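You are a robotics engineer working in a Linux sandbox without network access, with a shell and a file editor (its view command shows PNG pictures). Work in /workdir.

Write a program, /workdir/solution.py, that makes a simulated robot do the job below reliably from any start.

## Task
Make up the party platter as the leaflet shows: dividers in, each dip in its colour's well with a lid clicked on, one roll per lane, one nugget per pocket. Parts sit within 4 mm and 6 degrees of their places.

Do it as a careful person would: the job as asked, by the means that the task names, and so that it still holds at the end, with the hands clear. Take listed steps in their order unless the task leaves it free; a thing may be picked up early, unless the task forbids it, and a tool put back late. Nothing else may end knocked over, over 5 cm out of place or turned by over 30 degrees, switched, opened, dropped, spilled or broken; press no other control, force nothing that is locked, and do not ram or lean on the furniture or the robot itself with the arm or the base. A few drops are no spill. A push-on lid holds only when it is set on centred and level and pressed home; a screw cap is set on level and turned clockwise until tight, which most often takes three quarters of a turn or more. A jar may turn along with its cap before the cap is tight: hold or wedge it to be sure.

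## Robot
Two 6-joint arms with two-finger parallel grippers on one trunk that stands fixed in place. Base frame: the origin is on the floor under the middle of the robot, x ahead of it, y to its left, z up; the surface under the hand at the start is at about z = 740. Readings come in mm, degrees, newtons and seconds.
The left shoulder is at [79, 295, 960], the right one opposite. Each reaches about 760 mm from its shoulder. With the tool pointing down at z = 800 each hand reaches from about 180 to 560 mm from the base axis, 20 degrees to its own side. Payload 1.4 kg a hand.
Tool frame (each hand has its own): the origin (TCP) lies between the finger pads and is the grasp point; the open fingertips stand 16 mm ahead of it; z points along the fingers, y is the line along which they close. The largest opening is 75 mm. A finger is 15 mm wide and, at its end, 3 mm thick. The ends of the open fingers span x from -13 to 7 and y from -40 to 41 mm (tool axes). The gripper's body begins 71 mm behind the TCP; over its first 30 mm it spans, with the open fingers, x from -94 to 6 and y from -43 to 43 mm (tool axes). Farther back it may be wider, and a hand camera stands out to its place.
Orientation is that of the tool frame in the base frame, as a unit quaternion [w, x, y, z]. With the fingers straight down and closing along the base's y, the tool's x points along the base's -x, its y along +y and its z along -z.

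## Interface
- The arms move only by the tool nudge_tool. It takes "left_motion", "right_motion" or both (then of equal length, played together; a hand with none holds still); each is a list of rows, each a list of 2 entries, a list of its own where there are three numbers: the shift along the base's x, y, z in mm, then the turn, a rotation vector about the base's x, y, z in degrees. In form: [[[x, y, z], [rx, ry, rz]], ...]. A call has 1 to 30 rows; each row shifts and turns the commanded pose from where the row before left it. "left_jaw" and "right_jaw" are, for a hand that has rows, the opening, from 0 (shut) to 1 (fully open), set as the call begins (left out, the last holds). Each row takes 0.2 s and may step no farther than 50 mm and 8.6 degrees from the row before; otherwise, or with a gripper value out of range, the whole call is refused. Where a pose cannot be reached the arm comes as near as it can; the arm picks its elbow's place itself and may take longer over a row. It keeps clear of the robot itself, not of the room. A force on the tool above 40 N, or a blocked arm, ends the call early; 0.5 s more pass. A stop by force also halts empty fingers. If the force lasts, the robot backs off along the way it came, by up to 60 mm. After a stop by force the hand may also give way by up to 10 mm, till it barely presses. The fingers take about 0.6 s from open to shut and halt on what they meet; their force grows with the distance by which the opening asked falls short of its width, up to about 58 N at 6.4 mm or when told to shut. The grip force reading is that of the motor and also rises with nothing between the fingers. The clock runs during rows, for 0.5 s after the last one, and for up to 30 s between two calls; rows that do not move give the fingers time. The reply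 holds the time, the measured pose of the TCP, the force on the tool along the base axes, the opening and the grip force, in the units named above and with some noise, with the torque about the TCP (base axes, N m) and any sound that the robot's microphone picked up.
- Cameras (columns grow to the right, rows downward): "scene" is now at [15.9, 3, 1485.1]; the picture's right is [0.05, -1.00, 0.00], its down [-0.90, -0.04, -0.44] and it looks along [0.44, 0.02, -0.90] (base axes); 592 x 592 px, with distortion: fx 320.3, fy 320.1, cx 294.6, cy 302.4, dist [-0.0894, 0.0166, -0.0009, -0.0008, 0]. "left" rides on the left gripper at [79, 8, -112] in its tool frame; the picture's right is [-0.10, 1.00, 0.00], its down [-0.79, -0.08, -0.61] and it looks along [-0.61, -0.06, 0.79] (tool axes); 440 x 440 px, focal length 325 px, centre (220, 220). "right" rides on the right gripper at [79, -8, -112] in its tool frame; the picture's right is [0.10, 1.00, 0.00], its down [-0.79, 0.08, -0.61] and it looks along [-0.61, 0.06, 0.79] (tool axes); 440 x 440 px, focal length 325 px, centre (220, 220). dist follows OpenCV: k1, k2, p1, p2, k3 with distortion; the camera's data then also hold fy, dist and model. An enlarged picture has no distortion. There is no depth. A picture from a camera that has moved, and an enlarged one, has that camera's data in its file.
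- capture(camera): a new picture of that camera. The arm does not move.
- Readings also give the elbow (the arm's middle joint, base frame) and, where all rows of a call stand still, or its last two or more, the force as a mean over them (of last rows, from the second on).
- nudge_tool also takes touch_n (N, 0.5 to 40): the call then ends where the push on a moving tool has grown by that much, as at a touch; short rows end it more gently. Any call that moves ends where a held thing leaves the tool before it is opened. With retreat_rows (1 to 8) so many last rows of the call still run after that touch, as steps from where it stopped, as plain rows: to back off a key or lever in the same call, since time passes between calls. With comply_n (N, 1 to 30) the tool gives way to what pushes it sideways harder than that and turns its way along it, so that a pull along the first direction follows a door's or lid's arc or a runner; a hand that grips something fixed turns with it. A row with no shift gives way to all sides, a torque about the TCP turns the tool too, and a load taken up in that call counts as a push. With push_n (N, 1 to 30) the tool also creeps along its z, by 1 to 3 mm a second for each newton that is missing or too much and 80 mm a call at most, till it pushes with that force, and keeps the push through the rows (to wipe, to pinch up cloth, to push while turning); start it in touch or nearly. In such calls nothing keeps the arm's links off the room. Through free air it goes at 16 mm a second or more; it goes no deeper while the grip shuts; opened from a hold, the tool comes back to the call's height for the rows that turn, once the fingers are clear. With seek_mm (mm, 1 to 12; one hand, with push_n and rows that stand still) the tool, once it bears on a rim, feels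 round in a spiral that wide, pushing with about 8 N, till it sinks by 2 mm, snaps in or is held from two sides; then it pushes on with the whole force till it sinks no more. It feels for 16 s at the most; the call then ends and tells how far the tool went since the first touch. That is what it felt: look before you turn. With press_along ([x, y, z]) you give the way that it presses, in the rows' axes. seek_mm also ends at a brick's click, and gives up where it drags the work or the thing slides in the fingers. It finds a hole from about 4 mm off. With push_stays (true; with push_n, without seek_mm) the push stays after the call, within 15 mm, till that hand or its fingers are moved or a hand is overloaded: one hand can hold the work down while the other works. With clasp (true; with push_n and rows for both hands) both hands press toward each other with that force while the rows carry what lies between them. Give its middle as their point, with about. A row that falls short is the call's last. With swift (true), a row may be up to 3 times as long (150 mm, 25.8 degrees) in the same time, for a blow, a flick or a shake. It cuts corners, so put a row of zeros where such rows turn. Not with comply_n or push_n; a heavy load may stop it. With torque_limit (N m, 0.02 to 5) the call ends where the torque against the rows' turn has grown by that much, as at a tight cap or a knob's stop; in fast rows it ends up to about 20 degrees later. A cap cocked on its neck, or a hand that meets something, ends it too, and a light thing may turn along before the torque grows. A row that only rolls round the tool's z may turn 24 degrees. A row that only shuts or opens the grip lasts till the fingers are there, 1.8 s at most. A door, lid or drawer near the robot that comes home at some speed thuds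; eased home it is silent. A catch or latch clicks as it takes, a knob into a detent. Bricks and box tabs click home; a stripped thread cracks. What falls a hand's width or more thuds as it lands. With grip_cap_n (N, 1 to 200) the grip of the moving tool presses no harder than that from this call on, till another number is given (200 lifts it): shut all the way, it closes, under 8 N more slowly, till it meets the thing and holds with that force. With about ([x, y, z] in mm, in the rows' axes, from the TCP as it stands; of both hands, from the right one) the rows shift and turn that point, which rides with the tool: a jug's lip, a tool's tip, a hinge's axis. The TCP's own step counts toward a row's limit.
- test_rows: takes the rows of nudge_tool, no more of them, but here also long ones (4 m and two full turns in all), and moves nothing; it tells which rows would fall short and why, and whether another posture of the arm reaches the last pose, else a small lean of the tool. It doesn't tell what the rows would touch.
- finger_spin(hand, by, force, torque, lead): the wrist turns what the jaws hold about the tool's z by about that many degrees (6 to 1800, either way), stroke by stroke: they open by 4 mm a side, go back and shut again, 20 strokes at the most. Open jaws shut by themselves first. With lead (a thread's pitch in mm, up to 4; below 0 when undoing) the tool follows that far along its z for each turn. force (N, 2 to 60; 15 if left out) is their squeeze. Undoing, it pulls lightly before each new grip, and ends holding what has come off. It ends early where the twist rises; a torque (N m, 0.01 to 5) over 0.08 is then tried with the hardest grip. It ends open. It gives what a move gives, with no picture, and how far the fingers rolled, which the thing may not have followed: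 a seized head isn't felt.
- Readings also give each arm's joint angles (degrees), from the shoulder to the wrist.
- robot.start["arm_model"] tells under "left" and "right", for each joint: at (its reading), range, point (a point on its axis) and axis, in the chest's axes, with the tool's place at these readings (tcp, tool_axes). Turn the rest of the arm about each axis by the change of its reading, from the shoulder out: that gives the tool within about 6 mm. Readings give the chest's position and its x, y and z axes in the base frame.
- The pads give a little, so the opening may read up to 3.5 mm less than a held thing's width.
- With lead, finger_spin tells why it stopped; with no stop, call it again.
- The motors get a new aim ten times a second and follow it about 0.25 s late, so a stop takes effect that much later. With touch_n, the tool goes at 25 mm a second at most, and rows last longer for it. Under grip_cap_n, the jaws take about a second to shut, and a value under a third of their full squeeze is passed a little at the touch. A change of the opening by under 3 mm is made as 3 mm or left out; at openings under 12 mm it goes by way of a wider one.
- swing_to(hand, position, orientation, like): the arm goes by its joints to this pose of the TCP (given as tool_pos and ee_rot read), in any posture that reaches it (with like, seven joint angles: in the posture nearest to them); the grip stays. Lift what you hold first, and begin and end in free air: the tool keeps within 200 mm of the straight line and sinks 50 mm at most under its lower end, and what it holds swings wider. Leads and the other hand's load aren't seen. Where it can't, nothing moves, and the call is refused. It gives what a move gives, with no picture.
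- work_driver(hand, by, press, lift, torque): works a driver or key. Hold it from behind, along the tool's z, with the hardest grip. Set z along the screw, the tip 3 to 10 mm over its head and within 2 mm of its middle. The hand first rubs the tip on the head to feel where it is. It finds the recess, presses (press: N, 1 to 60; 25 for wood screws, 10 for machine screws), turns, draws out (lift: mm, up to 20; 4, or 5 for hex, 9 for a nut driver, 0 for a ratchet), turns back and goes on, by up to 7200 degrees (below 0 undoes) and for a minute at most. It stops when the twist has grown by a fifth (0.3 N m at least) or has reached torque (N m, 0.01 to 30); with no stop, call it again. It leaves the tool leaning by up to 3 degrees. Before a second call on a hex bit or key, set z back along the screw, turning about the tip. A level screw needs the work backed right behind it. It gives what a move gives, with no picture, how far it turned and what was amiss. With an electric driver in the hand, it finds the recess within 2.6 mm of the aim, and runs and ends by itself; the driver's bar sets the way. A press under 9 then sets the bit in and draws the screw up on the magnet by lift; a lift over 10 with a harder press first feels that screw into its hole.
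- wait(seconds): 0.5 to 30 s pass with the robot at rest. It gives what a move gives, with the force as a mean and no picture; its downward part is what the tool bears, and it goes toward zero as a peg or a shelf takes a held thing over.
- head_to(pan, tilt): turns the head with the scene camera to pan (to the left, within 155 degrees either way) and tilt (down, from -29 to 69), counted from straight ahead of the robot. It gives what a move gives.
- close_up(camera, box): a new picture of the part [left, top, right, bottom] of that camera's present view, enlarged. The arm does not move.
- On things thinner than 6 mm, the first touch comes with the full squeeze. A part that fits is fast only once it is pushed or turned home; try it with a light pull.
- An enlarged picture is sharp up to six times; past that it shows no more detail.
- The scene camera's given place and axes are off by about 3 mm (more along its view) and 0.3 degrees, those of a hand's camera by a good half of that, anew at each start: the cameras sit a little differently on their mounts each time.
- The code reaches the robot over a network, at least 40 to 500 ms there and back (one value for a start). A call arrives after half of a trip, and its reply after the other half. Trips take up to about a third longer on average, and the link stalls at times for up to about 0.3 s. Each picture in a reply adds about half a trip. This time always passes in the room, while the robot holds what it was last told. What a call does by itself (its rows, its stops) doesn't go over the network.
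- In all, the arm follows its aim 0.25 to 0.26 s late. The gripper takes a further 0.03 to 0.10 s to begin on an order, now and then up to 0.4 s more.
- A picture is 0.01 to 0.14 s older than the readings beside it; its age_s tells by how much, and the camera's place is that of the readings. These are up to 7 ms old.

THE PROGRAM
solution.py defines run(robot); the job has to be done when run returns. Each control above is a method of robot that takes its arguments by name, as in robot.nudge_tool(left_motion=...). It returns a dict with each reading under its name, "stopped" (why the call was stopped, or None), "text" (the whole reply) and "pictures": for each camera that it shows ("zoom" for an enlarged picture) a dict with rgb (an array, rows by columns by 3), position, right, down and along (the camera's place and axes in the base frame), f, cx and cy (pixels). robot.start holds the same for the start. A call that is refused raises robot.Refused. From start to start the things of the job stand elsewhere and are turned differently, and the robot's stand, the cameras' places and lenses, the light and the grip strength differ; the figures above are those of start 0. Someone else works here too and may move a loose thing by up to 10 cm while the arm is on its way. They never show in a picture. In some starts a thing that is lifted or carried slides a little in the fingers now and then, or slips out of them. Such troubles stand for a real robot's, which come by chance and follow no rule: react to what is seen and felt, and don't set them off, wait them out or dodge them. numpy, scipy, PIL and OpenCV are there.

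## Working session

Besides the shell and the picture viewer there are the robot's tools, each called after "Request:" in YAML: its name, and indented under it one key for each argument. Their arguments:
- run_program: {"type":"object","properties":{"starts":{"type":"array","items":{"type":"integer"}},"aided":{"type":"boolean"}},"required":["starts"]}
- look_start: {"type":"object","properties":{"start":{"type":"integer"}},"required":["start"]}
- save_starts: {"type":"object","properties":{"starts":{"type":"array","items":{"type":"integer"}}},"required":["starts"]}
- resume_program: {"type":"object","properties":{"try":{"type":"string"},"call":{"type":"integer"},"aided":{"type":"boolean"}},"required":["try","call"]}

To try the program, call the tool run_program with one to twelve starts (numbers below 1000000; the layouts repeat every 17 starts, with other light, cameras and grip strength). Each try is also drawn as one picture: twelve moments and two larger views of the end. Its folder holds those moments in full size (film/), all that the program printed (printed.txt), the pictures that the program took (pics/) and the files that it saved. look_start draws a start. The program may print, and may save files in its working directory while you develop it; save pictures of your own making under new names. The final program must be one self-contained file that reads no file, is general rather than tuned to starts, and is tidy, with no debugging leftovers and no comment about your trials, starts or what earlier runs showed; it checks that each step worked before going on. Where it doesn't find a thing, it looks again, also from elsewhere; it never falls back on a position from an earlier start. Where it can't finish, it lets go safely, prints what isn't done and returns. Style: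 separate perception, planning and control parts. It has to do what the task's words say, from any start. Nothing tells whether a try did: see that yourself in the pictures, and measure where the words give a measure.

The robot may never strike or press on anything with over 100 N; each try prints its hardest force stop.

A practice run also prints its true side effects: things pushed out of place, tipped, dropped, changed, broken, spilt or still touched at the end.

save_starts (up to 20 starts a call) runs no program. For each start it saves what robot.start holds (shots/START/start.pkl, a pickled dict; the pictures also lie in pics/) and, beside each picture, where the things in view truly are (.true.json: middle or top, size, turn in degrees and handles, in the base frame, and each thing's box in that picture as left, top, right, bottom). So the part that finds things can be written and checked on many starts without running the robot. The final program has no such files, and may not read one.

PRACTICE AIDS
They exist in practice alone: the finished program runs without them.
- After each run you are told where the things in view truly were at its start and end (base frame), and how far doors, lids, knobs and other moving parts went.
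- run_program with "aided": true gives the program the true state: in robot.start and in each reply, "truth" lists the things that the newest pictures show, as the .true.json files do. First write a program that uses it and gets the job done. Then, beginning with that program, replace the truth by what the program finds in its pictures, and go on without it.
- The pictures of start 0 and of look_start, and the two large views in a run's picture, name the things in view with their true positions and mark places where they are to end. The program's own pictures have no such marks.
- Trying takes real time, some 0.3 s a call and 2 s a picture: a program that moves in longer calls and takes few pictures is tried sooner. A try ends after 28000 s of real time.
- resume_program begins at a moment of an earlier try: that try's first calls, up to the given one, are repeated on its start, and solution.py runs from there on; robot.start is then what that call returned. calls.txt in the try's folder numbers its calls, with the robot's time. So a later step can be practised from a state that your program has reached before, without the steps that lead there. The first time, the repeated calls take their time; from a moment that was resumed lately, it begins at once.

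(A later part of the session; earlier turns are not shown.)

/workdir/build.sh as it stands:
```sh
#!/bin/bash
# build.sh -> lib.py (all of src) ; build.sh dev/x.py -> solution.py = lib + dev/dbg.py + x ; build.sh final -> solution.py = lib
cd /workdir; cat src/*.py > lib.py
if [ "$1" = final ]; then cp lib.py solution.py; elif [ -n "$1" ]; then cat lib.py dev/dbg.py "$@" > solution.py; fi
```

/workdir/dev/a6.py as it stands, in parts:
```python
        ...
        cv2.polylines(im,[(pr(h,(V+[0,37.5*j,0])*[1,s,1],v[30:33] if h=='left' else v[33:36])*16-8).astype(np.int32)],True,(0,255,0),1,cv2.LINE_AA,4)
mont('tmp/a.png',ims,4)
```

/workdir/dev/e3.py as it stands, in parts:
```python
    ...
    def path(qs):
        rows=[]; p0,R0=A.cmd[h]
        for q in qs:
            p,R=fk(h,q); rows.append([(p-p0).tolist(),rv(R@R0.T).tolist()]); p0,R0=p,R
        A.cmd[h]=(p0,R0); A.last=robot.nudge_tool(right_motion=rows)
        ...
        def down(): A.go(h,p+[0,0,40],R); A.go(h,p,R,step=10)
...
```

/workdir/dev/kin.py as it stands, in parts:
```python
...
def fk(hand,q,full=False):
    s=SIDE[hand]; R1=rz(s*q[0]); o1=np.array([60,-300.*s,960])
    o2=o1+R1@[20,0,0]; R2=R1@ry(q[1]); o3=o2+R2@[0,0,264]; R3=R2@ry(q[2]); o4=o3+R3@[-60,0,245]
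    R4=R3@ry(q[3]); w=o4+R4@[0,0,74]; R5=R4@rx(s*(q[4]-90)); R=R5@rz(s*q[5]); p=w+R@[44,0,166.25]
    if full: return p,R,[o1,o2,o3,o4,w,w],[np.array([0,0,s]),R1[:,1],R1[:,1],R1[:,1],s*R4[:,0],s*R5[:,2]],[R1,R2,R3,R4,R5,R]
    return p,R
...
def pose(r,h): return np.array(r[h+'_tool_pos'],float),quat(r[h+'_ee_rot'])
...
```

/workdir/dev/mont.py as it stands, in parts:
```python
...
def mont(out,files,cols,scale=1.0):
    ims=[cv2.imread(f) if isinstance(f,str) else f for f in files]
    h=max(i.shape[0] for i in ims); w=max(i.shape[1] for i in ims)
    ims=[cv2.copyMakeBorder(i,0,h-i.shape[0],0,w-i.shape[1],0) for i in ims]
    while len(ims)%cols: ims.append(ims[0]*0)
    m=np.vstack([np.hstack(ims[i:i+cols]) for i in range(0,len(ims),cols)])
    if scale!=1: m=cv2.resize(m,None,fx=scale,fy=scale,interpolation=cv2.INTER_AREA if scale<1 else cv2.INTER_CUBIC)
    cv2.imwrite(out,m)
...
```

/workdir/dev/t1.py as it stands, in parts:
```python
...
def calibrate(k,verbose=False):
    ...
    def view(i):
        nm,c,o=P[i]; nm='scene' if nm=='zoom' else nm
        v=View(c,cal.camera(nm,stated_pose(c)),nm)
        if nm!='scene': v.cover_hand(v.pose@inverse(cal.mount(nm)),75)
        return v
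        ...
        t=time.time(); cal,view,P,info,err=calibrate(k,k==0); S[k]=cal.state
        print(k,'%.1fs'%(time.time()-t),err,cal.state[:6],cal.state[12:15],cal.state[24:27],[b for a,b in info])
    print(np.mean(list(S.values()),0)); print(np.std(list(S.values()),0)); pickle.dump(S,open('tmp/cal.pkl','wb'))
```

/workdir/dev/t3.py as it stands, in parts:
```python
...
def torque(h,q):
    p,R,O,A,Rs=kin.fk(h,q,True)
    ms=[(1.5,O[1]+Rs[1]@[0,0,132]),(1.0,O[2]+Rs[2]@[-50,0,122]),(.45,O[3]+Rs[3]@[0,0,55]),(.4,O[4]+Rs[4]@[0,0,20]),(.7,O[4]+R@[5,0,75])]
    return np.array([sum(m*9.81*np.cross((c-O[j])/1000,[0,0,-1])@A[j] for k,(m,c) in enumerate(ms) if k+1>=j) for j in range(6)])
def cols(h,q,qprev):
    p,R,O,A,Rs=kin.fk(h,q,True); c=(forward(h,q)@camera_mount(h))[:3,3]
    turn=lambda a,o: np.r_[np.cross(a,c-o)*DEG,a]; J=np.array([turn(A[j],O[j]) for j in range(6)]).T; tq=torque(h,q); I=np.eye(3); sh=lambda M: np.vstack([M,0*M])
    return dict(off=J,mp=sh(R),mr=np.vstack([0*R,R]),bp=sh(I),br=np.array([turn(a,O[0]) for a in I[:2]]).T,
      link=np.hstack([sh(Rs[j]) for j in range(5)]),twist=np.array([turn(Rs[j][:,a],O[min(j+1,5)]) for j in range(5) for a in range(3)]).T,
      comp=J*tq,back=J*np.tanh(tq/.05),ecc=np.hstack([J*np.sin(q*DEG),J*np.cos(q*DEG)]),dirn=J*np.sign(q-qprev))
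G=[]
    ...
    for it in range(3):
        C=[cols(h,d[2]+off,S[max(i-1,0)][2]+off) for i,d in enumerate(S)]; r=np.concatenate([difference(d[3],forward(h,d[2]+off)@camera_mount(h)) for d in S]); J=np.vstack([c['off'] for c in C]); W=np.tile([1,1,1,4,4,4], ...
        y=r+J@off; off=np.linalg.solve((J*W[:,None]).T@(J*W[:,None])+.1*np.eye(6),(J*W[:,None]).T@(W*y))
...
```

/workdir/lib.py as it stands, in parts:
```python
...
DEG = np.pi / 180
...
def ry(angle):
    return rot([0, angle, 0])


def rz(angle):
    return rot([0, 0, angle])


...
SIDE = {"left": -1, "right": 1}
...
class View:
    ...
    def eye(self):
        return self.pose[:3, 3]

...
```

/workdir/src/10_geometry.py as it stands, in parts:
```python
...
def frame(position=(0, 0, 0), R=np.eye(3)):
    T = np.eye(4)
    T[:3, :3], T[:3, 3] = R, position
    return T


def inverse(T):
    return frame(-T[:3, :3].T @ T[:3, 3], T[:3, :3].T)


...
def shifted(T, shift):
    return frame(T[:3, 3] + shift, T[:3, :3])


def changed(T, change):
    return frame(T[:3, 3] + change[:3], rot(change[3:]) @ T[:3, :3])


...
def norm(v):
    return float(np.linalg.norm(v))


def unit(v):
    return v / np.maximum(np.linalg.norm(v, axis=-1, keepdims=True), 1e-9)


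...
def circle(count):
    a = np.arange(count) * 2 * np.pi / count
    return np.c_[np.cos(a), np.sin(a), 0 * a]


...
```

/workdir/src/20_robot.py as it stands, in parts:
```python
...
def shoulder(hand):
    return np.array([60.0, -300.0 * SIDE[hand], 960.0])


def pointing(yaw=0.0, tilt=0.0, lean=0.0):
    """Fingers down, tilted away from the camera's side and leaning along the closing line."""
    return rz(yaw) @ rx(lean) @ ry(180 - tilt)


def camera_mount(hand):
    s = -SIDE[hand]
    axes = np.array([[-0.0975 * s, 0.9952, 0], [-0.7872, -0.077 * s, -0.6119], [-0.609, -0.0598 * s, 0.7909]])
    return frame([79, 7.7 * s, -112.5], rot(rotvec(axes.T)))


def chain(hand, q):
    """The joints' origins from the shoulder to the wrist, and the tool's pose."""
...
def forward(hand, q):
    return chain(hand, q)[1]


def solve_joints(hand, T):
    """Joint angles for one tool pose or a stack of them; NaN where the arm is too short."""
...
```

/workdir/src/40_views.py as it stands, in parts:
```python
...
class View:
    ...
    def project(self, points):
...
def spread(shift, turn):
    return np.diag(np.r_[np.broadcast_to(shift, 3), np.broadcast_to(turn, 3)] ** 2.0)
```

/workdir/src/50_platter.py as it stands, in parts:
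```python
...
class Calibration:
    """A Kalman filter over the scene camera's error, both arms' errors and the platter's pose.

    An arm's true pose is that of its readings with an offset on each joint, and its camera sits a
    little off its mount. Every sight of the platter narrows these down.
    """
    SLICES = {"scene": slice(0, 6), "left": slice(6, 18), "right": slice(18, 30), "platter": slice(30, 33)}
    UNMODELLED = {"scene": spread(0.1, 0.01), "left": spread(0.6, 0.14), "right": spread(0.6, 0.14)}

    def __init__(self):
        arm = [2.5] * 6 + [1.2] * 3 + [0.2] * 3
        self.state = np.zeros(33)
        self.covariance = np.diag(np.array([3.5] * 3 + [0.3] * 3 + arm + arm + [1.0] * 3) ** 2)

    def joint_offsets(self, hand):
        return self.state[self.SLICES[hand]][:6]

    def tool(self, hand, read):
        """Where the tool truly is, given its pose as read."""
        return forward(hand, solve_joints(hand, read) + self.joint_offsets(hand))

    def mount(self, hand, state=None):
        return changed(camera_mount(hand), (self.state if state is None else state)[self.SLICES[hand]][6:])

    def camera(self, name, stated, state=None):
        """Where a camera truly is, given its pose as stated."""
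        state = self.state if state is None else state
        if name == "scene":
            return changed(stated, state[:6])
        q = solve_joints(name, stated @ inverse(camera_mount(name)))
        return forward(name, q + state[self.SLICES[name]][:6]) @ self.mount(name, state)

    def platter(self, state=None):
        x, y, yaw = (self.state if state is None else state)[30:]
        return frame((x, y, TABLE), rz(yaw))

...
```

```bash
cd /workdir; cat >> dev/t3.py <<'E'
ls=dict(zip(keys,np.exp(o.x)))
for key,(X,y,N,n) in zip(sorted({d[:2] for d in D}),G):
    K=N+np.diag(np.tile(np.repeat(np.exp(2*o.x[-2:]),3),n))
    for k,l in ls.items(): K=K+l*l*X[k]@X[k].T
    a=np.linalg.solve(K,y); e={k:l*l*X[k].T@a for k,l in ls.items()}
    if key[0]<9: print(key,e['bp'],e['br'],e['off'],e['mp'])
    ls.setdefault; globals().setdefault('E_',[]).append((key[1],e))
for k in ('off','bp','br','mp','back','dirn','comp','ecc'):
    for h in SIDE: A=np.array([e[k] for hh,e in E_ if hh==h]); print(k,h,A.mean(0),A.std(0))
E
sed -i "s/^for keys in .*/for keys in (['off','mp','mr','bp','br'],['off','mp','mr','bp','br','ecc'],['off','mp','mr','bp','br','back'],['off','mp','mr','bp','br','dirn'],['off','mp','mr','bp','br','twist'],list(G[0][0])):/" dev/t3.py; python3 dev/t3.py
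```

```text
196 {'off': 1.52, 'mp': 1.33, 'mr': 0.09, 'bp': 5.99, 'br': 0.52, 'np': 0.54, 'nr': 0.15}
112 {'off': 1.46, 'mp': 1.26, 'mr': 0.09, 'bp': 6.12, 'br': 0.63, 'ecc': 0.53, 'np': 0.37, 'nr': 0.07}
156 {'off': 1.51, 'mp': 1.3, 'mr': 0.07, 'bp': 5.95, 'br': 0.56, 'back': 0.14, 'np': 0.51, 'nr': 0.13}
132 {'off': 1.48, 'mp': 1.37, 'mr': 0.07, 'bp': 6.04, 'br': 0.59, 'dirn': 0.07, 'np': 0.32, 'nr': 0.13}
186 {'off': 1.48, 'mp': 1.41, 'mr': 0.09, 'bp': 5.92, 'br': 0.37, 'twist': 0.22, 'np': 0.5, 'nr': 0.14}
83 {'off': 1.44, 'mp': 1.26, 'mr': 0.08, 'bp': 6.09, 'br': 0.62, 'link': 0.35, 'twist': 0.08, 'comp': 0.0, 'back': 0.06, 'ecc': 0.31, 'dirn': 0.06, 'np': 0.29, 'nr': 0.07}
(0, 'left') [ 3.80  1.47 -2.73] [ 0.62 -0.47] [-0.46 -0.15  0.54  0.19 -1.19  0.38] [-1.99  1.94  1.36]
(0, 'right') [-1.99 -0.11  1.60] [-0.57 -0.52] [-0.45  0.27  0.39 -1.28 -1.71 -3.17] [ 0.86  0.36 -0.09]
(1, 'left') [-7.43 -3.32 -2.31] [ 0.47 -0.63] [ 0.42 -0.13  0.48 -2.31  2.09 -0.04] [-1.50  2.05  0.11]
(1, 'right') [ 6.83 -3.94 -0.70] [-0.60 -0.49] [-0.25  0.06  0.71  0.45 -1.25  5.00] [ 0.32 -0.38  0.53]
(2, 'left') [-1.71 -0.11 -2.63] [ 0.20 -0.51] [ 0.65  0.16 -0.10 -0.71  1.51 -0.30] [ 1.03  0.08  0.33]
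(2, 'right') [ 8.72  2.12 -2.51] [-0.22 -0.25] [ 0.60  0.61 -0.08  2.02  1.78  0.62] [-1.58 -0.14  0.75]
(4, 'left') [-16.15   7.36  -4.68] [ 0.20 -0.45] [ 0.48 -0.16 -0.26 -3.77 -0.44  4.68] [-1.95  0.88  1.32]
(4, 'right') [-9.98  1.26  2.03] [-0.55 -0.53] [-0.22 -0.21  0.54 -2.90  0.43  0.64] [ 0.32 -1.38 -0.83]
(5, 'left') [-6.19 -1.30 -0.16] [ 0.38 -0.04] [-0.20 -0.36  0.12 -1.76  0.48 -0.01] [ 1.08 -1.69  0.03]
(5, 'right') [ 10.83   3.09   0.62] [-0.99 -0.52] [-0.20  0.26  0.62  1.29 -1.11 -5.23] [-0.51  0.10  1.48]
(6, 'left') [ 1.27  1.73  0.14] [ 0.09 -0.89] [ 0.30  0.64  0.26 -0.60 -0.01 -0.47] [-0.28  0.85 -0.24]
(6, 'right') [-8.33 -0.42  1.55] [-0.67 -0.79] [-0.35  0.03  0.55 -2.52 -0.81  2.83] [ 0.25  1.21 -1.14]
(7, 'left') [-4.01 -5.92 -4.78] [ 0.43 -0.36] [ 0.35 -0.42 -0.01 -0.46  2.10 -3.26] [-1.34 -1.33 -1.10]
(7, 'right') [16.41 -1.67 -1.73] [-0.11 -0.40] [ 0.57  0.41  0.51  3.09  0.94  0.63] [ 0.95 -0.08  0.12]
(8, 'left') [14.26 -0.50 -1.74] [ 0.28 -0.35] [-0.18  0.24  0.68  2.67  0.37  0.51] [ 2.20  1.02  0.19]
(8, 'right') [ 5.38  2.92 -2.54] [-0.47 -0.37] [-0.18  0.39  0.24  1.38 -0.14 -1.45] [ 0.65 -1.53 -0.46]
off left [ 0.04 -0.01  0.37 -0.55  0.09  0.38] [ 0.43  0.34  0.38  2.02  1.39  1.85]
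off right [ 0.06  0.16  0.44  0.08 -0.03  0.73] [ 0.42  0.26  0.19  1.86  1.05  2.46]
bp left [-0.56  0.46 -2.57] [ 9.68  3.03  1.83]
bp right [ 2.80 -0.10 -0.82] [ 8.00  1.86  1.57]
br left [ 0.31 -0.47] [ 0.17  0.25]
br right [-0.54 -0.49] [ 0.20  0.22]
mp left [-0.26  0.17  0.20] [ 1.28  1.33  0.88]
mp right [-0.57 -0.11  0.09] [ 1.08  0.84  0.78]
back left [ 0.00 -0.00  0.00  0.03  0.01  0.00] [ 0.00  0.00  0.00  0.03  0.02  0.00]
back right [ 0.00  0.00  0.00  0.03  0.02  0.00] [ 0.00  0.00  0.00  0.03  0.01  0.00]
dirn left [-0.05  0.02 -0.02 -0.03  0.01 -0.04] [ 0.02  0.01  0.02  0.02  0.02  0.02]
dirn right [-0.07 -0.01 -0.04 -0.02  0.00 -0.03] [ 0.02  0.01  0.01  0.02  0.01  0.01]
comp left [ 0.00  0.00  0.00  0.00  0.00  0.00] [ 0.00  0.00  0.00  0.00  0.00  0.00]
comp right [ 0.00  0.00  0.00  0.00  0.00  0.00] [ 0.00  0.00  0.00  0.00  0.00  0.00]
ecc left [-0.17  0.05  0.03 -0.19  0.00  0.08  0.16 -0.05 -0.02  0.43 -0.01  0.28] [ 0.08  0.08  0.10  0.10  0.07  0.03  0.06  0.06  0.11  0.07  0.07  0.09]
ecc right [-0.13  0.01  0.01 -0.14 -0.00  0.02  0.13 -0.04  0.03  0.44  0.02  0.24] [ 0.06  0.08  0.11  0.10  0.05  0.03  0.06  0.06  0.09  0.07  0.03  0.08]
```

```bash
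cd /workdir; python3 - <<'E'
s=open('dev/t3.py').read(); open('dev/t4.py','w').write(s[:s.index('def nll')].replace("dirn=J*np.sign(q-qprev))","dirn=J*np.sign(q-qprev),foc=np.c_[np.r_[unit(c-CC)*norm(c-CC)/100,0,0,0]],pz=np.c_[[0,0,1,0,0,0.]],**tied(h,J))").replace("def cols(h,q,qprev):","""def tied(h,J):
    out={}
    for nm,(p,R) in REF.items():
        q0=solve_joints(h,frame(np.array(p)*[1,-SIDE[h],1],R)); pp,_,O,A,_=kin.fk(h,q0,True); J0=np.array([np.r_[np.cross(A[j],pp-O[j])*DEG,0,0,0] for j in range(6)]).T
        out[nm]=(J-J0)[:,3:]; out[nm+'all']=J-J0
    out['o123']=J[:,:3]; out['o456']=J[:,3:]
    return out
REF={'A':((400,300,800),pointing()),'B':((400,150,800),pointing()),'C':((400,0,800),pointing())}
def cols(h,q,qprev,CC):""").replace("S[max(i-1,0)][2]+off)","S[max(i-1,0)][2]+off,d[5][:3,3])")+'''
HS=[k[1] for k in sorted({d[:2] for d in D})]
def nll(keys,fixed,ls,ret=False):
    t=0; A=0; b=0
    for (X,y,N,n),h in zip(G,HS):
        K=N+np.diag(np.tile(np.repeat(np.exp(2*ls[-2:]),3),n))
        for k,l in zip(keys,ls): K=K+np.exp(2*l)*X[k]@X[k].T
        mir={'br':[-SIDE[h],1],'bp':[1,-SIDE[h],1],'mp':[1,-SIDE[h],1]}
        F=np.hstack([X[k]*mir.get(k,1) for k in fixed]) if fixed else np.zeros((len(y),0)); Ki=np.linalg.inv(K)
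        t+=.5*y@Ki@y+.5*np.linalg.slogdet(K)[1]; A=A+F.T@Ki@F; b=b+F.T@Ki@y
    A=A+np.eye(len(b)); m=np.linalg.solve(A,b)
    if ret: return m
    return t-.5*b@m+.5*np.linalg.slogdet(A)[1]
def go(keys,fixed):
    o=minimize(lambda l:nll(keys,fixed,l),np.r_[[0]*len(keys),-.5,-2],method='L-BFGS-B',bounds=[(-6,3)]*(len(keys)+2),options=dict(ftol=1e-5))
    print('%.0f'%o.fun,dict(zip(keys+['np','nr'],np.exp(o.x).round(2).tolist())),fixed,nll(keys,fixed,o.x,True))
if __name__=='__main__':
  for r in 'ABC': go(['o123',r,'mp','mr','bp'],['comp','back','dirn'])
  for f in ([],['comp'],['back'],['dirn'],['br'],['comp','back','dirn'],['comp','back','dirn','br'],['comp','back','dirn','foc','pz'],['comp','back','dirn','off','mp','mr']): go(['o123','B','mp','mr','bp'],f)
''')
E
python3 dev/t4.py
```

```text
-180 {'o123': 0.16, 'A': 2.06, 'mp': 1.51, 'mr': 0.07, 'bp': 1.57, 'np': 0.28, 'nr': 0.14} ['comp', 'back', 'dirn'] [ 0.00  0.04  0.12  0.64 -0.04  0.03  0.00 -0.43 -0.20 -0.01  0.17  0.64 -0.09 -0.02 -0.00  0.00  0.01 -0.12]
-145 {'o123': 0.18, 'B': 2.05, 'mp': 1.45, 'mr': 0.06, 'bp': 2.51, 'np': 0.28, 'nr': 0.14} ['comp', 'back', 'dirn'] [ 0.00  0.04  0.11  0.63 -0.02  0.03  0.00 -0.39 -0.19 -0.01  0.16  0.56 -0.10 -0.01  0.00  0.00  0.01 -0.12]
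-106 {'o123': 0.2, 'C': 2.05, 'mp': 1.41, 'mr': 0.07, 'bp': 3.99, 'np': 0.28, 'nr': 0.14} ['comp', 'back', 'dirn'] [ 0.00  0.04  0.07  0.66 -0.02  0.03  0.00 -0.45 -0.03 -0.02  0.16  0.58 -0.10 -0.01 -0.00  0.00  0.01 -0.12]
121 {'o123': 0.39, 'B': 2.03, 'mp': 1.33, 'mr': 0.08, 'bp': 2.41, 'np': 0.61, 'nr': 0.18} [] []
-49 {'o123': 0.14, 'B': 2.07, 'mp': 1.53, 'mr': 0.07, 'bp': 2.5, 'np': 0.47, 'nr': 0.15} ['comp'] [ 0.00  0.01  0.10  0.56  0.33  0.12]
13 {'o123': 0.07, 'B': 2.09, 'mp': 1.35, 'mr': 0.06, 'bp': 2.68, 'np': 0.52, 'nr': 0.17} ['back'] [ 0.00  0.12  0.53  0.18  0.05  0.58]
-32 {'o123': 0.29, 'B': 2.04, 'mp': 1.37, 'mr': 0.05, 'bp': 2.71, 'np': 0.35, 'nr': 0.17} ['dirn'] [-0.09  0.02  0.01 -0.15 -0.04 -0.11]
39 {'o123': 0.22, 'B': 2.01, 'mp': 1.34, 'mr': 0.11, 'bp': 2.23, 'np': 0.64, 'nr': 0.15} ['br'] [ 0.70 -0.15]
-145 {'o123': 0.18, 'B': 2.05, 'mp': 1.45, 'mr': 0.06, 'bp': 2.51, 'np': 0.28, 'nr': 0.14} ['comp', 'back', 'dirn'] [ 0.00  0.04  0.11  0.63 -0.02  0.03  0.00 -0.39 -0.19 -0.01  0.16  0.56 -0.10 -0.01  0.00  0.00  0.01 -0.12]
-320 {'o123': 0.19, 'B': 2.03, 'mp': 1.46, 'mr': 0.07, 'bp': 2.54, 'np': 0.23, 'nr': 0.09} ['comp', 'back', 'dirn', 'br'] [ 0.00  0.04  0.09  0.58 -0.24  0.01  0.00  0.25 -0.11  0.01  0.19  0.13 -0.11 -0.02 -0.02 -0.03  0.00 -0.05  0.04 -0.98]
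-163 {'o123': 0.19, 'B': 2.05, 'mp': 1.44, 'mr': 0.07, 'bp': 2.28, 'np': 0.25, 'nr': 0.14} ['comp', 'back', 'dirn', 'foc', 'pz'] [ 0.00  0.06  0.01  0.71  0.25  0.03  0.00 -0.82  0.30 -0.01  0.15  0.55 -0.08  0.02  0.04 -0.00  0.01 -0.11 -0.65 -1.27]
-153 {'o123': 0.18, 'B': 2.0, 'mp': 1.32, 'mr': 0.07, 'bp': 2.17, 'np': 0.28, 'nr': 0.14} ['comp', 'back', 'dirn', 'off', 'mp', 'mr'] [ 0.00  0.06  0.11  0.76 -0.65  0.03  0.00 -0.34  0.00 -0.02  0.19  0.55 -0.08 -0.03  0.00  0.00 -0.01 -0.11 -0.06 -0.34  0.00 -0.32  0.50  0.59 -0.21  0.09  2.01 -0.01 -0.05 -0.00]
```

```bash
cd /workdir; cat > dev/t5.py <<'E'
import sys; sys.path[:0]=['dev','.']
s=open('dev/t4.py').read()
s=s.replace("REF={'A'","REF={'D':((350,300,800),pointing()),'E':((400,380,800),pointing()),'F':((450,300,800),pointing()),'A'")
s=s.replace("**tied(h,J))","**tied(h,J),**simple(h,q,J,O,A,R))").replace("def tied","""def simple(h,q,J,O,A,R):
    com=O[4]+R@[5,0,55]; lv=np.array([np.cross(com-O[j],[0,0,-1])@A[j] for j in range(6)])/100
    return dict(s234=(J*lv)[:,1:4],s5=(J*lv)[:,4:5],b5=(J*np.tanh(lv/.05))[:,4:5],b6=(J*np.tanh(torque(h,q)/.01))[:,5:6],b4=(J*np.tanh(lv/.05))[:,3:4],bry=np.c_[np.r_[np.cross([0,1,0],(forward(h,q)@camera_mount(h))[:3,3]-O[0])*DEG,0,1,0]],m234=J[:,1:4])
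def tied""")
exec(s[:s.index("if __name__")])
base=['s234','bry','bp','m234']
for r in 'DEFA': go(['o123',r,'mp','mr','bp'],base+['dirn','b5'])
for f in ([],['b5'],['s5'],['b5','b4'],['b5','b6'],['b5','dirn','foc','pz','mp','mr'],['dirn','b5','br']): go(['o123','A','mp','mr','bp'],base+f)
go(['o123','Aall','A','mp','mr','bp','br','link','twist','comp'],base+['dirn','b5'])
E
python3 dev/t5.py
```

```text
-384 {'o123': 0.16, 'D': 2.05, 'mp': 1.39, 'mr': 0.08, 'bp': 1.25, 'np': 0.22, 'nr': 0.09} ['s234', 'bry', 'bp', 'm234', 'dirn', 'b5'] [ 0.16 -0.19  0.93 -1.02  0.05 -0.42 -2.75 -0.08  0.80 -0.18 -0.11 -0.01 -0.03 -0.03 -0.00 -0.05  0.19]
-354 {'o123': 0.2, 'E': 2.04, 'mp': 1.38, 'mr': 0.08, 'bp': 1.95, 'np': 0.22, 'nr': 0.09} ['s234', 'bry', 'bp', 'm234', 'dirn', 'b5'] [ 0.16 -0.20  0.94 -1.02  0.19 -0.61 -2.65 -0.11  0.86 -0.16 -0.10 -0.01 -0.03 -0.03 -0.00 -0.05  0.19]
-384 {'o123': 0.16, 'F': 2.05, 'mp': 1.39, 'mr': 0.08, 'bp': 1.25, 'np': 0.22, 'nr': 0.09} ['s234', 'bry', 'bp', 'm234', 'dirn', 'b5'] [ 0.16 -0.19  0.92 -1.02  0.05 -0.42 -2.75 -0.08  0.80 -0.18 -0.11 -0.01 -0.03 -0.03 -0.00 -0.05  0.19]
-384 {'o123': 0.16, 'A': 2.05, 'mp': 1.39, 'mr': 0.08, 'bp': 1.25, 'np': 0.22, 'nr': 0.09} ['s234', 'bry', 'bp', 'm234', 'dirn', 'b5'] [ 0.16 -0.19  0.92 -1.02  0.05 -0.42 -2.75 -0.08  0.80 -0.18 -0.11 -0.01 -0.03 -0.03 -0.00 -0.05  0.19]
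-235 {'o123': 0.14, 'A': 2.04, 'mp': 1.69, 'mr': 0.08, 'bp': 1.25, 'np': 0.37, 'nr': 0.11} ['s234', 'bry', 'bp', 'm234'] [ 0.22 -0.20  1.05 -0.90  0.37 -0.73 -1.63 -0.62  1.22 -0.35]
-237 {'o123': 0.14, 'A': 2.04, 'mp': 1.73, 'mr': 0.07, 'bp': 1.27, 'np': 0.38, 'nr': 0.11} ['s234', 'bry', 'bp', 'm234', 'b5'] [ 0.22 -0.21  1.08 -0.90  0.41 -0.95 -1.50 -0.66  1.28 -0.37  0.09]
-234 {'o123': 0.14, 'A': 2.04, 'mp': 1.7, 'mr': 0.07, 'bp': 1.26, 'np': 0.38, 'nr': 0.11} ['s234', 'bry', 'bp', 'm234', 's5'] [ 0.22 -0.20  1.06 -0.90  0.38 -0.81 -1.58 -0.63  1.24 -0.36  0.38]
-233 {'o123': 0.14, 'A': 2.04, 'mp': 1.73, 'mr': 0.07, 'bp': 1.26, 'np': 0.38, 'nr': 0.11} ['s234', 'bry', 'bp', 'm234', 'b5', 'b4'] [ 0.22 -0.21  1.08 -0.90  0.41 -0.94 -1.50 -0.66  1.28 -0.37  0.09 -0.00]
-235 {'o123': 0.14, 'A': 2.04, 'mp': 1.73, 'mr': 0.07, 'bp': 1.27, 'np': 0.38, 'nr': 0.11} ['s234', 'bry', 'bp', 'm234', 'b5', 'b6'] [ 0.22 -0.21  1.08 -0.90  0.41 -0.94 -1.49 -0.66  1.28 -0.37  0.09  0.05]
-384 {'o123': 0.17, 'A': 2.05, 'mp': 1.35, 'mr': 0.07, 'bp': 1.25, 'np': 0.2, 'nr': 0.09} ['s234', 'bry', 'bp', 'm234', 'b5', 'dirn', 'foc', 'pz', 'mp', 'mr'] [ 0.22 -0.23  1.01 -0.99  0.31 -0.42 -0.94 -0.44  0.98 -0.13  0.20 -0.09  0.00  0.00 -0.02  0.00 -0.04 -0.58 -0.94  0.62  0.09  0.48  0.00  0.04  0.03]
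-382 {'o123': 0.16, 'A': 2.05, 'mp': 1.39, 'mr': 0.07, 'bp': 1.25, 'np': 0.23, 'nr': 0.09} ['s234', 'bry', 'bp', 'm234', 'dirn', 'b5', 'br'] [ 0.16 -0.18  0.92 -0.46  0.05 -0.42 -2.70 -0.20  0.79 -0.17 -0.10 -0.01 -0.03 -0.03  0.00 -0.05  0.19  0.10 -0.46]
-428 {'o123': 0.0, 'Aall': 0.31, 'A': 2.01, 'mp': 1.37, 'mr': 0.08, 'bp': 0.35, 'br': 0.1, 'link': 0.02, 'twist': 0.06, 'comp': 0.0, 'np': 0.18, 'nr': 0.09} ['s234', 'bry', 'bp', 'm234', 'dirn', 'b5'] [ 0.17 -0.23  0.97 -1.00  0.13 -0.56 -2.90 -0.14  0.89 -0.17 -0.11 -0.01 -0.03 -0.03 -0.00 -0.05  0.19]
```

```bash
cd /workdir; python3 - <<'E'
s=open('src/20_robot.py').read()
s+='''def droop(hand, q):
    """How far the hand's weight bends each joint beyond its reading."""
    points, tool = chain(hand, q)
    weight_at = points[-1] + tool[:3, :3] @ [5, 0, 55]
    levers = (weight_at - points[:3]) @ rz(SIDE[hand] * q[0])[:, 0]
    return np.r_[0, levers * [0.0017, -0.0023, 0.0097] + [-0.14, 0.89, -0.17], 0, 0]


class ArmModel:
    """Links an arm's readings to its true pose, given its twelve errors.

    These are an offset on each joint, a shift of the arm as a whole and a shift of its camera.
    The readings are trimmed so that the joints' offsets do not move the tool straight ahead of
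    the shoulder.
    """
    DOUBT = [0.3] * 3 + [2.1] * 3 + [0.7] * 3 + [1.4] * 3

    def __init__(self, hand, errors):
        self.hand, self.offsets = hand, errors[:6]
        ahead = frame(shoulder(hand) + [340, 0, -160], pointing())
        trim = ahead[:3, 3] - forward(hand, solve_joints(hand, ahead) + self.offsets)[:3, 3]
        root = shoulder(hand) + trim + errors[6:9] + [0.1, 0.5 * SIDE[hand], -2.9]
        self.base = frame(root, ry(-1.0)) @ frame(-shoulder(hand) - [10, 0, 0]) @ frame((10, 0, 0))
        self.mount = shifted(camera_mount(hand), errors[9:])

    def true_pose(self, read):
        q = solve_joints(self.hand, read) + self.offsets
        return self.base @ forward(self.hand, q + droop(self.hand, q))

    def rough_joints(self, true):
        """The readings at one true pose or a stack of them, but for the droop."""
        return solve_joints(self.hand, inverse(self.base) @ true) - self.offsets

    def joints(self, true):
        q = self.rough_joints(true)
        if np.isnan(q).any():
            return q
        bent = q + self.offsets
        return q - droop(self.hand, bent - droop(self.hand, bent))


'''
s=s.replace(" @ frame(-shoulder(hand) - [10, 0, 0]) @ frame((10, 0, 0))"," @ frame(-shoulder(hand))")
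open('src/20_robot.py','w').write(s)
s=open('src/50_platter.py').read()
a=s.index('    """A Kalman filter'); b=s.index('    def platter(self')
s=s[:a]+'''    """A Kalman filter over the scene camera's error, both arms' errors and the platter's pose.

    Every sight of the platter narrows them down.
    """
    SLICES = {"scene": slice(0, 6), "left": slice(6, 18), "right": slice(18, 30), "platter": slice(30, 33)}
    UNMODELLED = {"scene": spread(0.1, 0.01), "left": spread(0.6, 0.16), "right": spread(0.6, 0.16)}

    def __init__(self):
        self.state = np.zeros(33)
        self.covariance = np.diag(np.array([3.0] * 3 + [0.25] * 3 + ArmModel.DOUBT * 2 + [1.0] * 3) ** 2)

    def arm(self, hand, state=None):
        return ArmModel(hand, (self.state if state is None else state)[self.SLICES[hand]])

    def camera(self, name, stated, state=None):
        """Where a camera truly is, given its pose as stated."""
        if name == "scene":
            return changed(stated, (self.state if state is None else state)[:6])
        arm = self.arm(name, state)
        return arm.true_pose(stated @ inverse(camera_mount(name))) @ arm.mount

'''+s[b:]
open('src/50_platter.py','w').write(s)
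s=open('dev/t1.py').read().replace("cal.mount(nm)","cal.arm(nm).mount").replace("cal.state[12:15],cal.state[24:27]","cal.state[15:18],cal.state[27:30]").replace("k==0","0")
open('dev/t1.py','w').write(s)
E
./build.sh; python3 dev/t1.py
python3 - <<'E'
import sys; sys.path[:0]=['dev','.']
from t1 import *; from mont import mont
ims=[]
for k in (0,5,8,12):
    cal,view,P,info,err=calibrate(k)
    for i in (13,14,15):
        v=view(i); t=min([t for t in P[1][2]['truth'] if 'nugget' in t['name']],key=lambda t:abs(t['centre'][0]-350)); u=v.project(np.array(t['centre'])+[*err[:2],0])
        im=cv2.getRectSubPix(v.rgb[...,::-1].astype(np.uint8),(110,110),tuple(u)); im=cv2.resize(im,None,fx=2.5,fy=2.5,interpolation=cv2.INTER_CUBIC); cv2.circle(im,(137,137),3,(0,255,0)); cv2.putText(im,str(t['yaw']),(5,20),0,.7,(0,0,255),2); ims.append(im)
    for i,p in ((23,(.5,.42)),(23,(.4,.1)),(24,(.5,.4))):
        v=view(i); ims.append(cv2.resize(cv2.getRectSubPix(v.rgb[...,::-1].astype(np.uint8),(150,150),(p[0]*440,max(p[1]*440,75))),(275,275),interpolation=cv2.INTER_CUBIC))
mont('tmp/a.png',ims,6)
E
```

```text
0 1.3s [-1.0 -0.2  0.1] [ 3.4 -3.2 -1.7 -0.1 -0.1 -0.0] [-2.0  1.6  2.5] [ 0.7  0.5 -0.1] [100, 97, 96, 98, 95, 98, 93, 98, 98, 97, 96, 97, 96]
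1 1.3s [-0.7 -1.1  0.1] [ 4.3 -3.5 -2.4 -0.3  0.2 -0.0] [-1.4  2.2  0.9] [ 0.1 -0.3  1.1] [100, 96, 97, 98, 94, 96, 98, 98, 97, 95, 97, 95, 98]
2 1.3s [ 1.3 -1.2 -0.2] [-0.1  1.5 -2.0  0.1  0.1  0.1] [ 1.0  0.5  0.6] [-1.6 -0.4  1.4] [100, 98, 97, 99, 96, 96, 94, 97, 98, 97, 94, 99, 91]
3 1.2s [-34.9   5.8  -0.3] [-24.5   8.4  -4.1  -0.1   0.3  -0.8] [ 1.9 -5.1  0.4] [ -8.3 -14.4  -2.5] [100, 96, 97, 4, 4, 6, 6, 77, 7, 88, 6, 7, 88]
4 1.3s [ 0.0  0.8  0.3] [ 1.0  5.1  2.8  0.1 -0.0  0.3] [-2.0  1.2  2.9] [ 0.2 -1.4 -2.0] [99, 92, 98, 97, 96, 97, 92, 97, 97, 93, 96, 98, 95]
5 1.3s [-0.2 -0.4  0.0] [-2.1  0.3  4.1 -0.0  0.2 -0.1] [ 1.1 -1.4 -0.4] [-0.8  0.2  1.8] [100, 96, 96, 98, 96, 95, 95, 98, 98, 97, 98, 99, 93]
6 1.3s [-0.5 -0.7 -0.0] [ 1.1  2.3  2.0 -0.3  0.2  0.2] [-0.3  0.9 -0.8] [ 0.0  1.0 -1.8] [100, 96, 94, 98, 96, 96, 93, 97, 98, 97, 96, 98, 90]
7 1.3s [ 0.4 -0.5 -0.2] [ 3.7  0.3 -5.4 -0.4  0.1 -0.2] [-1.3 -1.2 -0.7] [ 0.9 -0.5 -1.3] [100, 96, 98, 96, 94, 96, 93, 98, 96, 94, 96, 94, 97]
8 1.3s [ 0.2 -0.8 -0.1] [ 2.0 -0.5  0.3 -0.2  0.3  0.0] [ 2.1  0.7 -0.4] [ 0.3 -1.6  0.0] [100, 96, 97, 96, 95, 97, 96, 98, 98, 97, 94, 95, 97]
9 1.3s [ 0.6  0.3  0.0] [-2.0  2.2  1.6 -0.1  0.3 -0.1] [-1.0 -1.4  3.5] [-2.4 -0.8  0.5] [100, 98, 98, 97, 95, 96, 99, 98, 97, 96, 98, 99, 95]
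10 1.3s [-0.7  0.0  0.1] [ 3.1  0.3 -0.6  0.2 -0.1 -0.2] [-0.3 -0.9  0.7] [-1.3 -1.1 -1.0] [100, 97, 97, 97, 96, 95, 95, 98, 99, 97, 95, 99, 99]
11 1.3s [ 1.0  0.6 -0.1] [ 3.1  3.0 -2.2 -0.3  0.3  0.2] [ 0.2  1.3 -0.6] [-1.2 -1.1  1.1] [100, 94, 98, 99, 95, 96, 97, 97, 99, 98, 91, 97, 96]
12 1.4s [ 0.4 -2.0 -0.1] [ 2.7  0.5  0.9 -0.3 -0.2 -0.1] [ 1.6 -0.6 -0.1] [-1.1  0.2  1.0] [100, 97, 97, 95, 93, 96, 95, 97, 97, 99, 94, 96, 99]
13 1.3s [ 0.9 -0.5 -0.0] [ 0.6  2.0 -0.8 -0.2 -0.0  0.2] [ 0.5 -0.5 -0.0] [-0.2 -0.3  1.4] [100, 97, 97, 95, 94, 97, 97, 99, 98, 95, 95, 98, 96]
14 1.4s [ 0.2  0.8 -0.1] [ 6.2  0.8 -3.2 -0.4  0.1 -0.1] [-0.3  1.4  0.2] [-0.4  1.2  0.8] [100, 97, 96, 96, 98, 96, 93, 97, 99, 95, 99, 99, 98]
15 1.3s [-1.0 -1.1 -0.2] [ 1.2  0.9  1.6  0.0  0.1  0.2] [-2.2 -1.9  0.2] [-2.7  1.8  0.5] [100, 95, 97, 98, 92, 97, 92, 98, 99, 99, 95, 95, 97]
16 1.3s [-0.4 -0.4  0.1] [-1.0  1.5  0.3 -0.4  0.1  0.3] [-0.8  1.2  1.3] [-2.0 -0.3  1.8] [100, 93, 97, 97, 90, 96, 97, 97, 99, 100, 93, 97, 99]
[  0.2   1.3  -0.5  -0.1   0.1  -0.0   0.3  -0.1  -0.0  -0.0   0.0   0.6  -0.2  -0.0  -0.0  -0.2  -0.1   0.6  -0.1  -0.0   0.1   1.0   0.1   0.6   0.2  -0.0   0.2  -1.2  -1.0   0.2 386.9   6.4   0.4]
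[  6.5   2.7   2.5   0.2   0.1   0.2   1.0   0.2   0.3   2.4   1.4   1.8   0.8   0.4   0.3   1.3   1.7   1.2   0.6   0.2   0.3   2.1   1.0   2.7   1.2   0.4   0.3   2.1   3.5   1.3  44.8  44.7   1.7]
```

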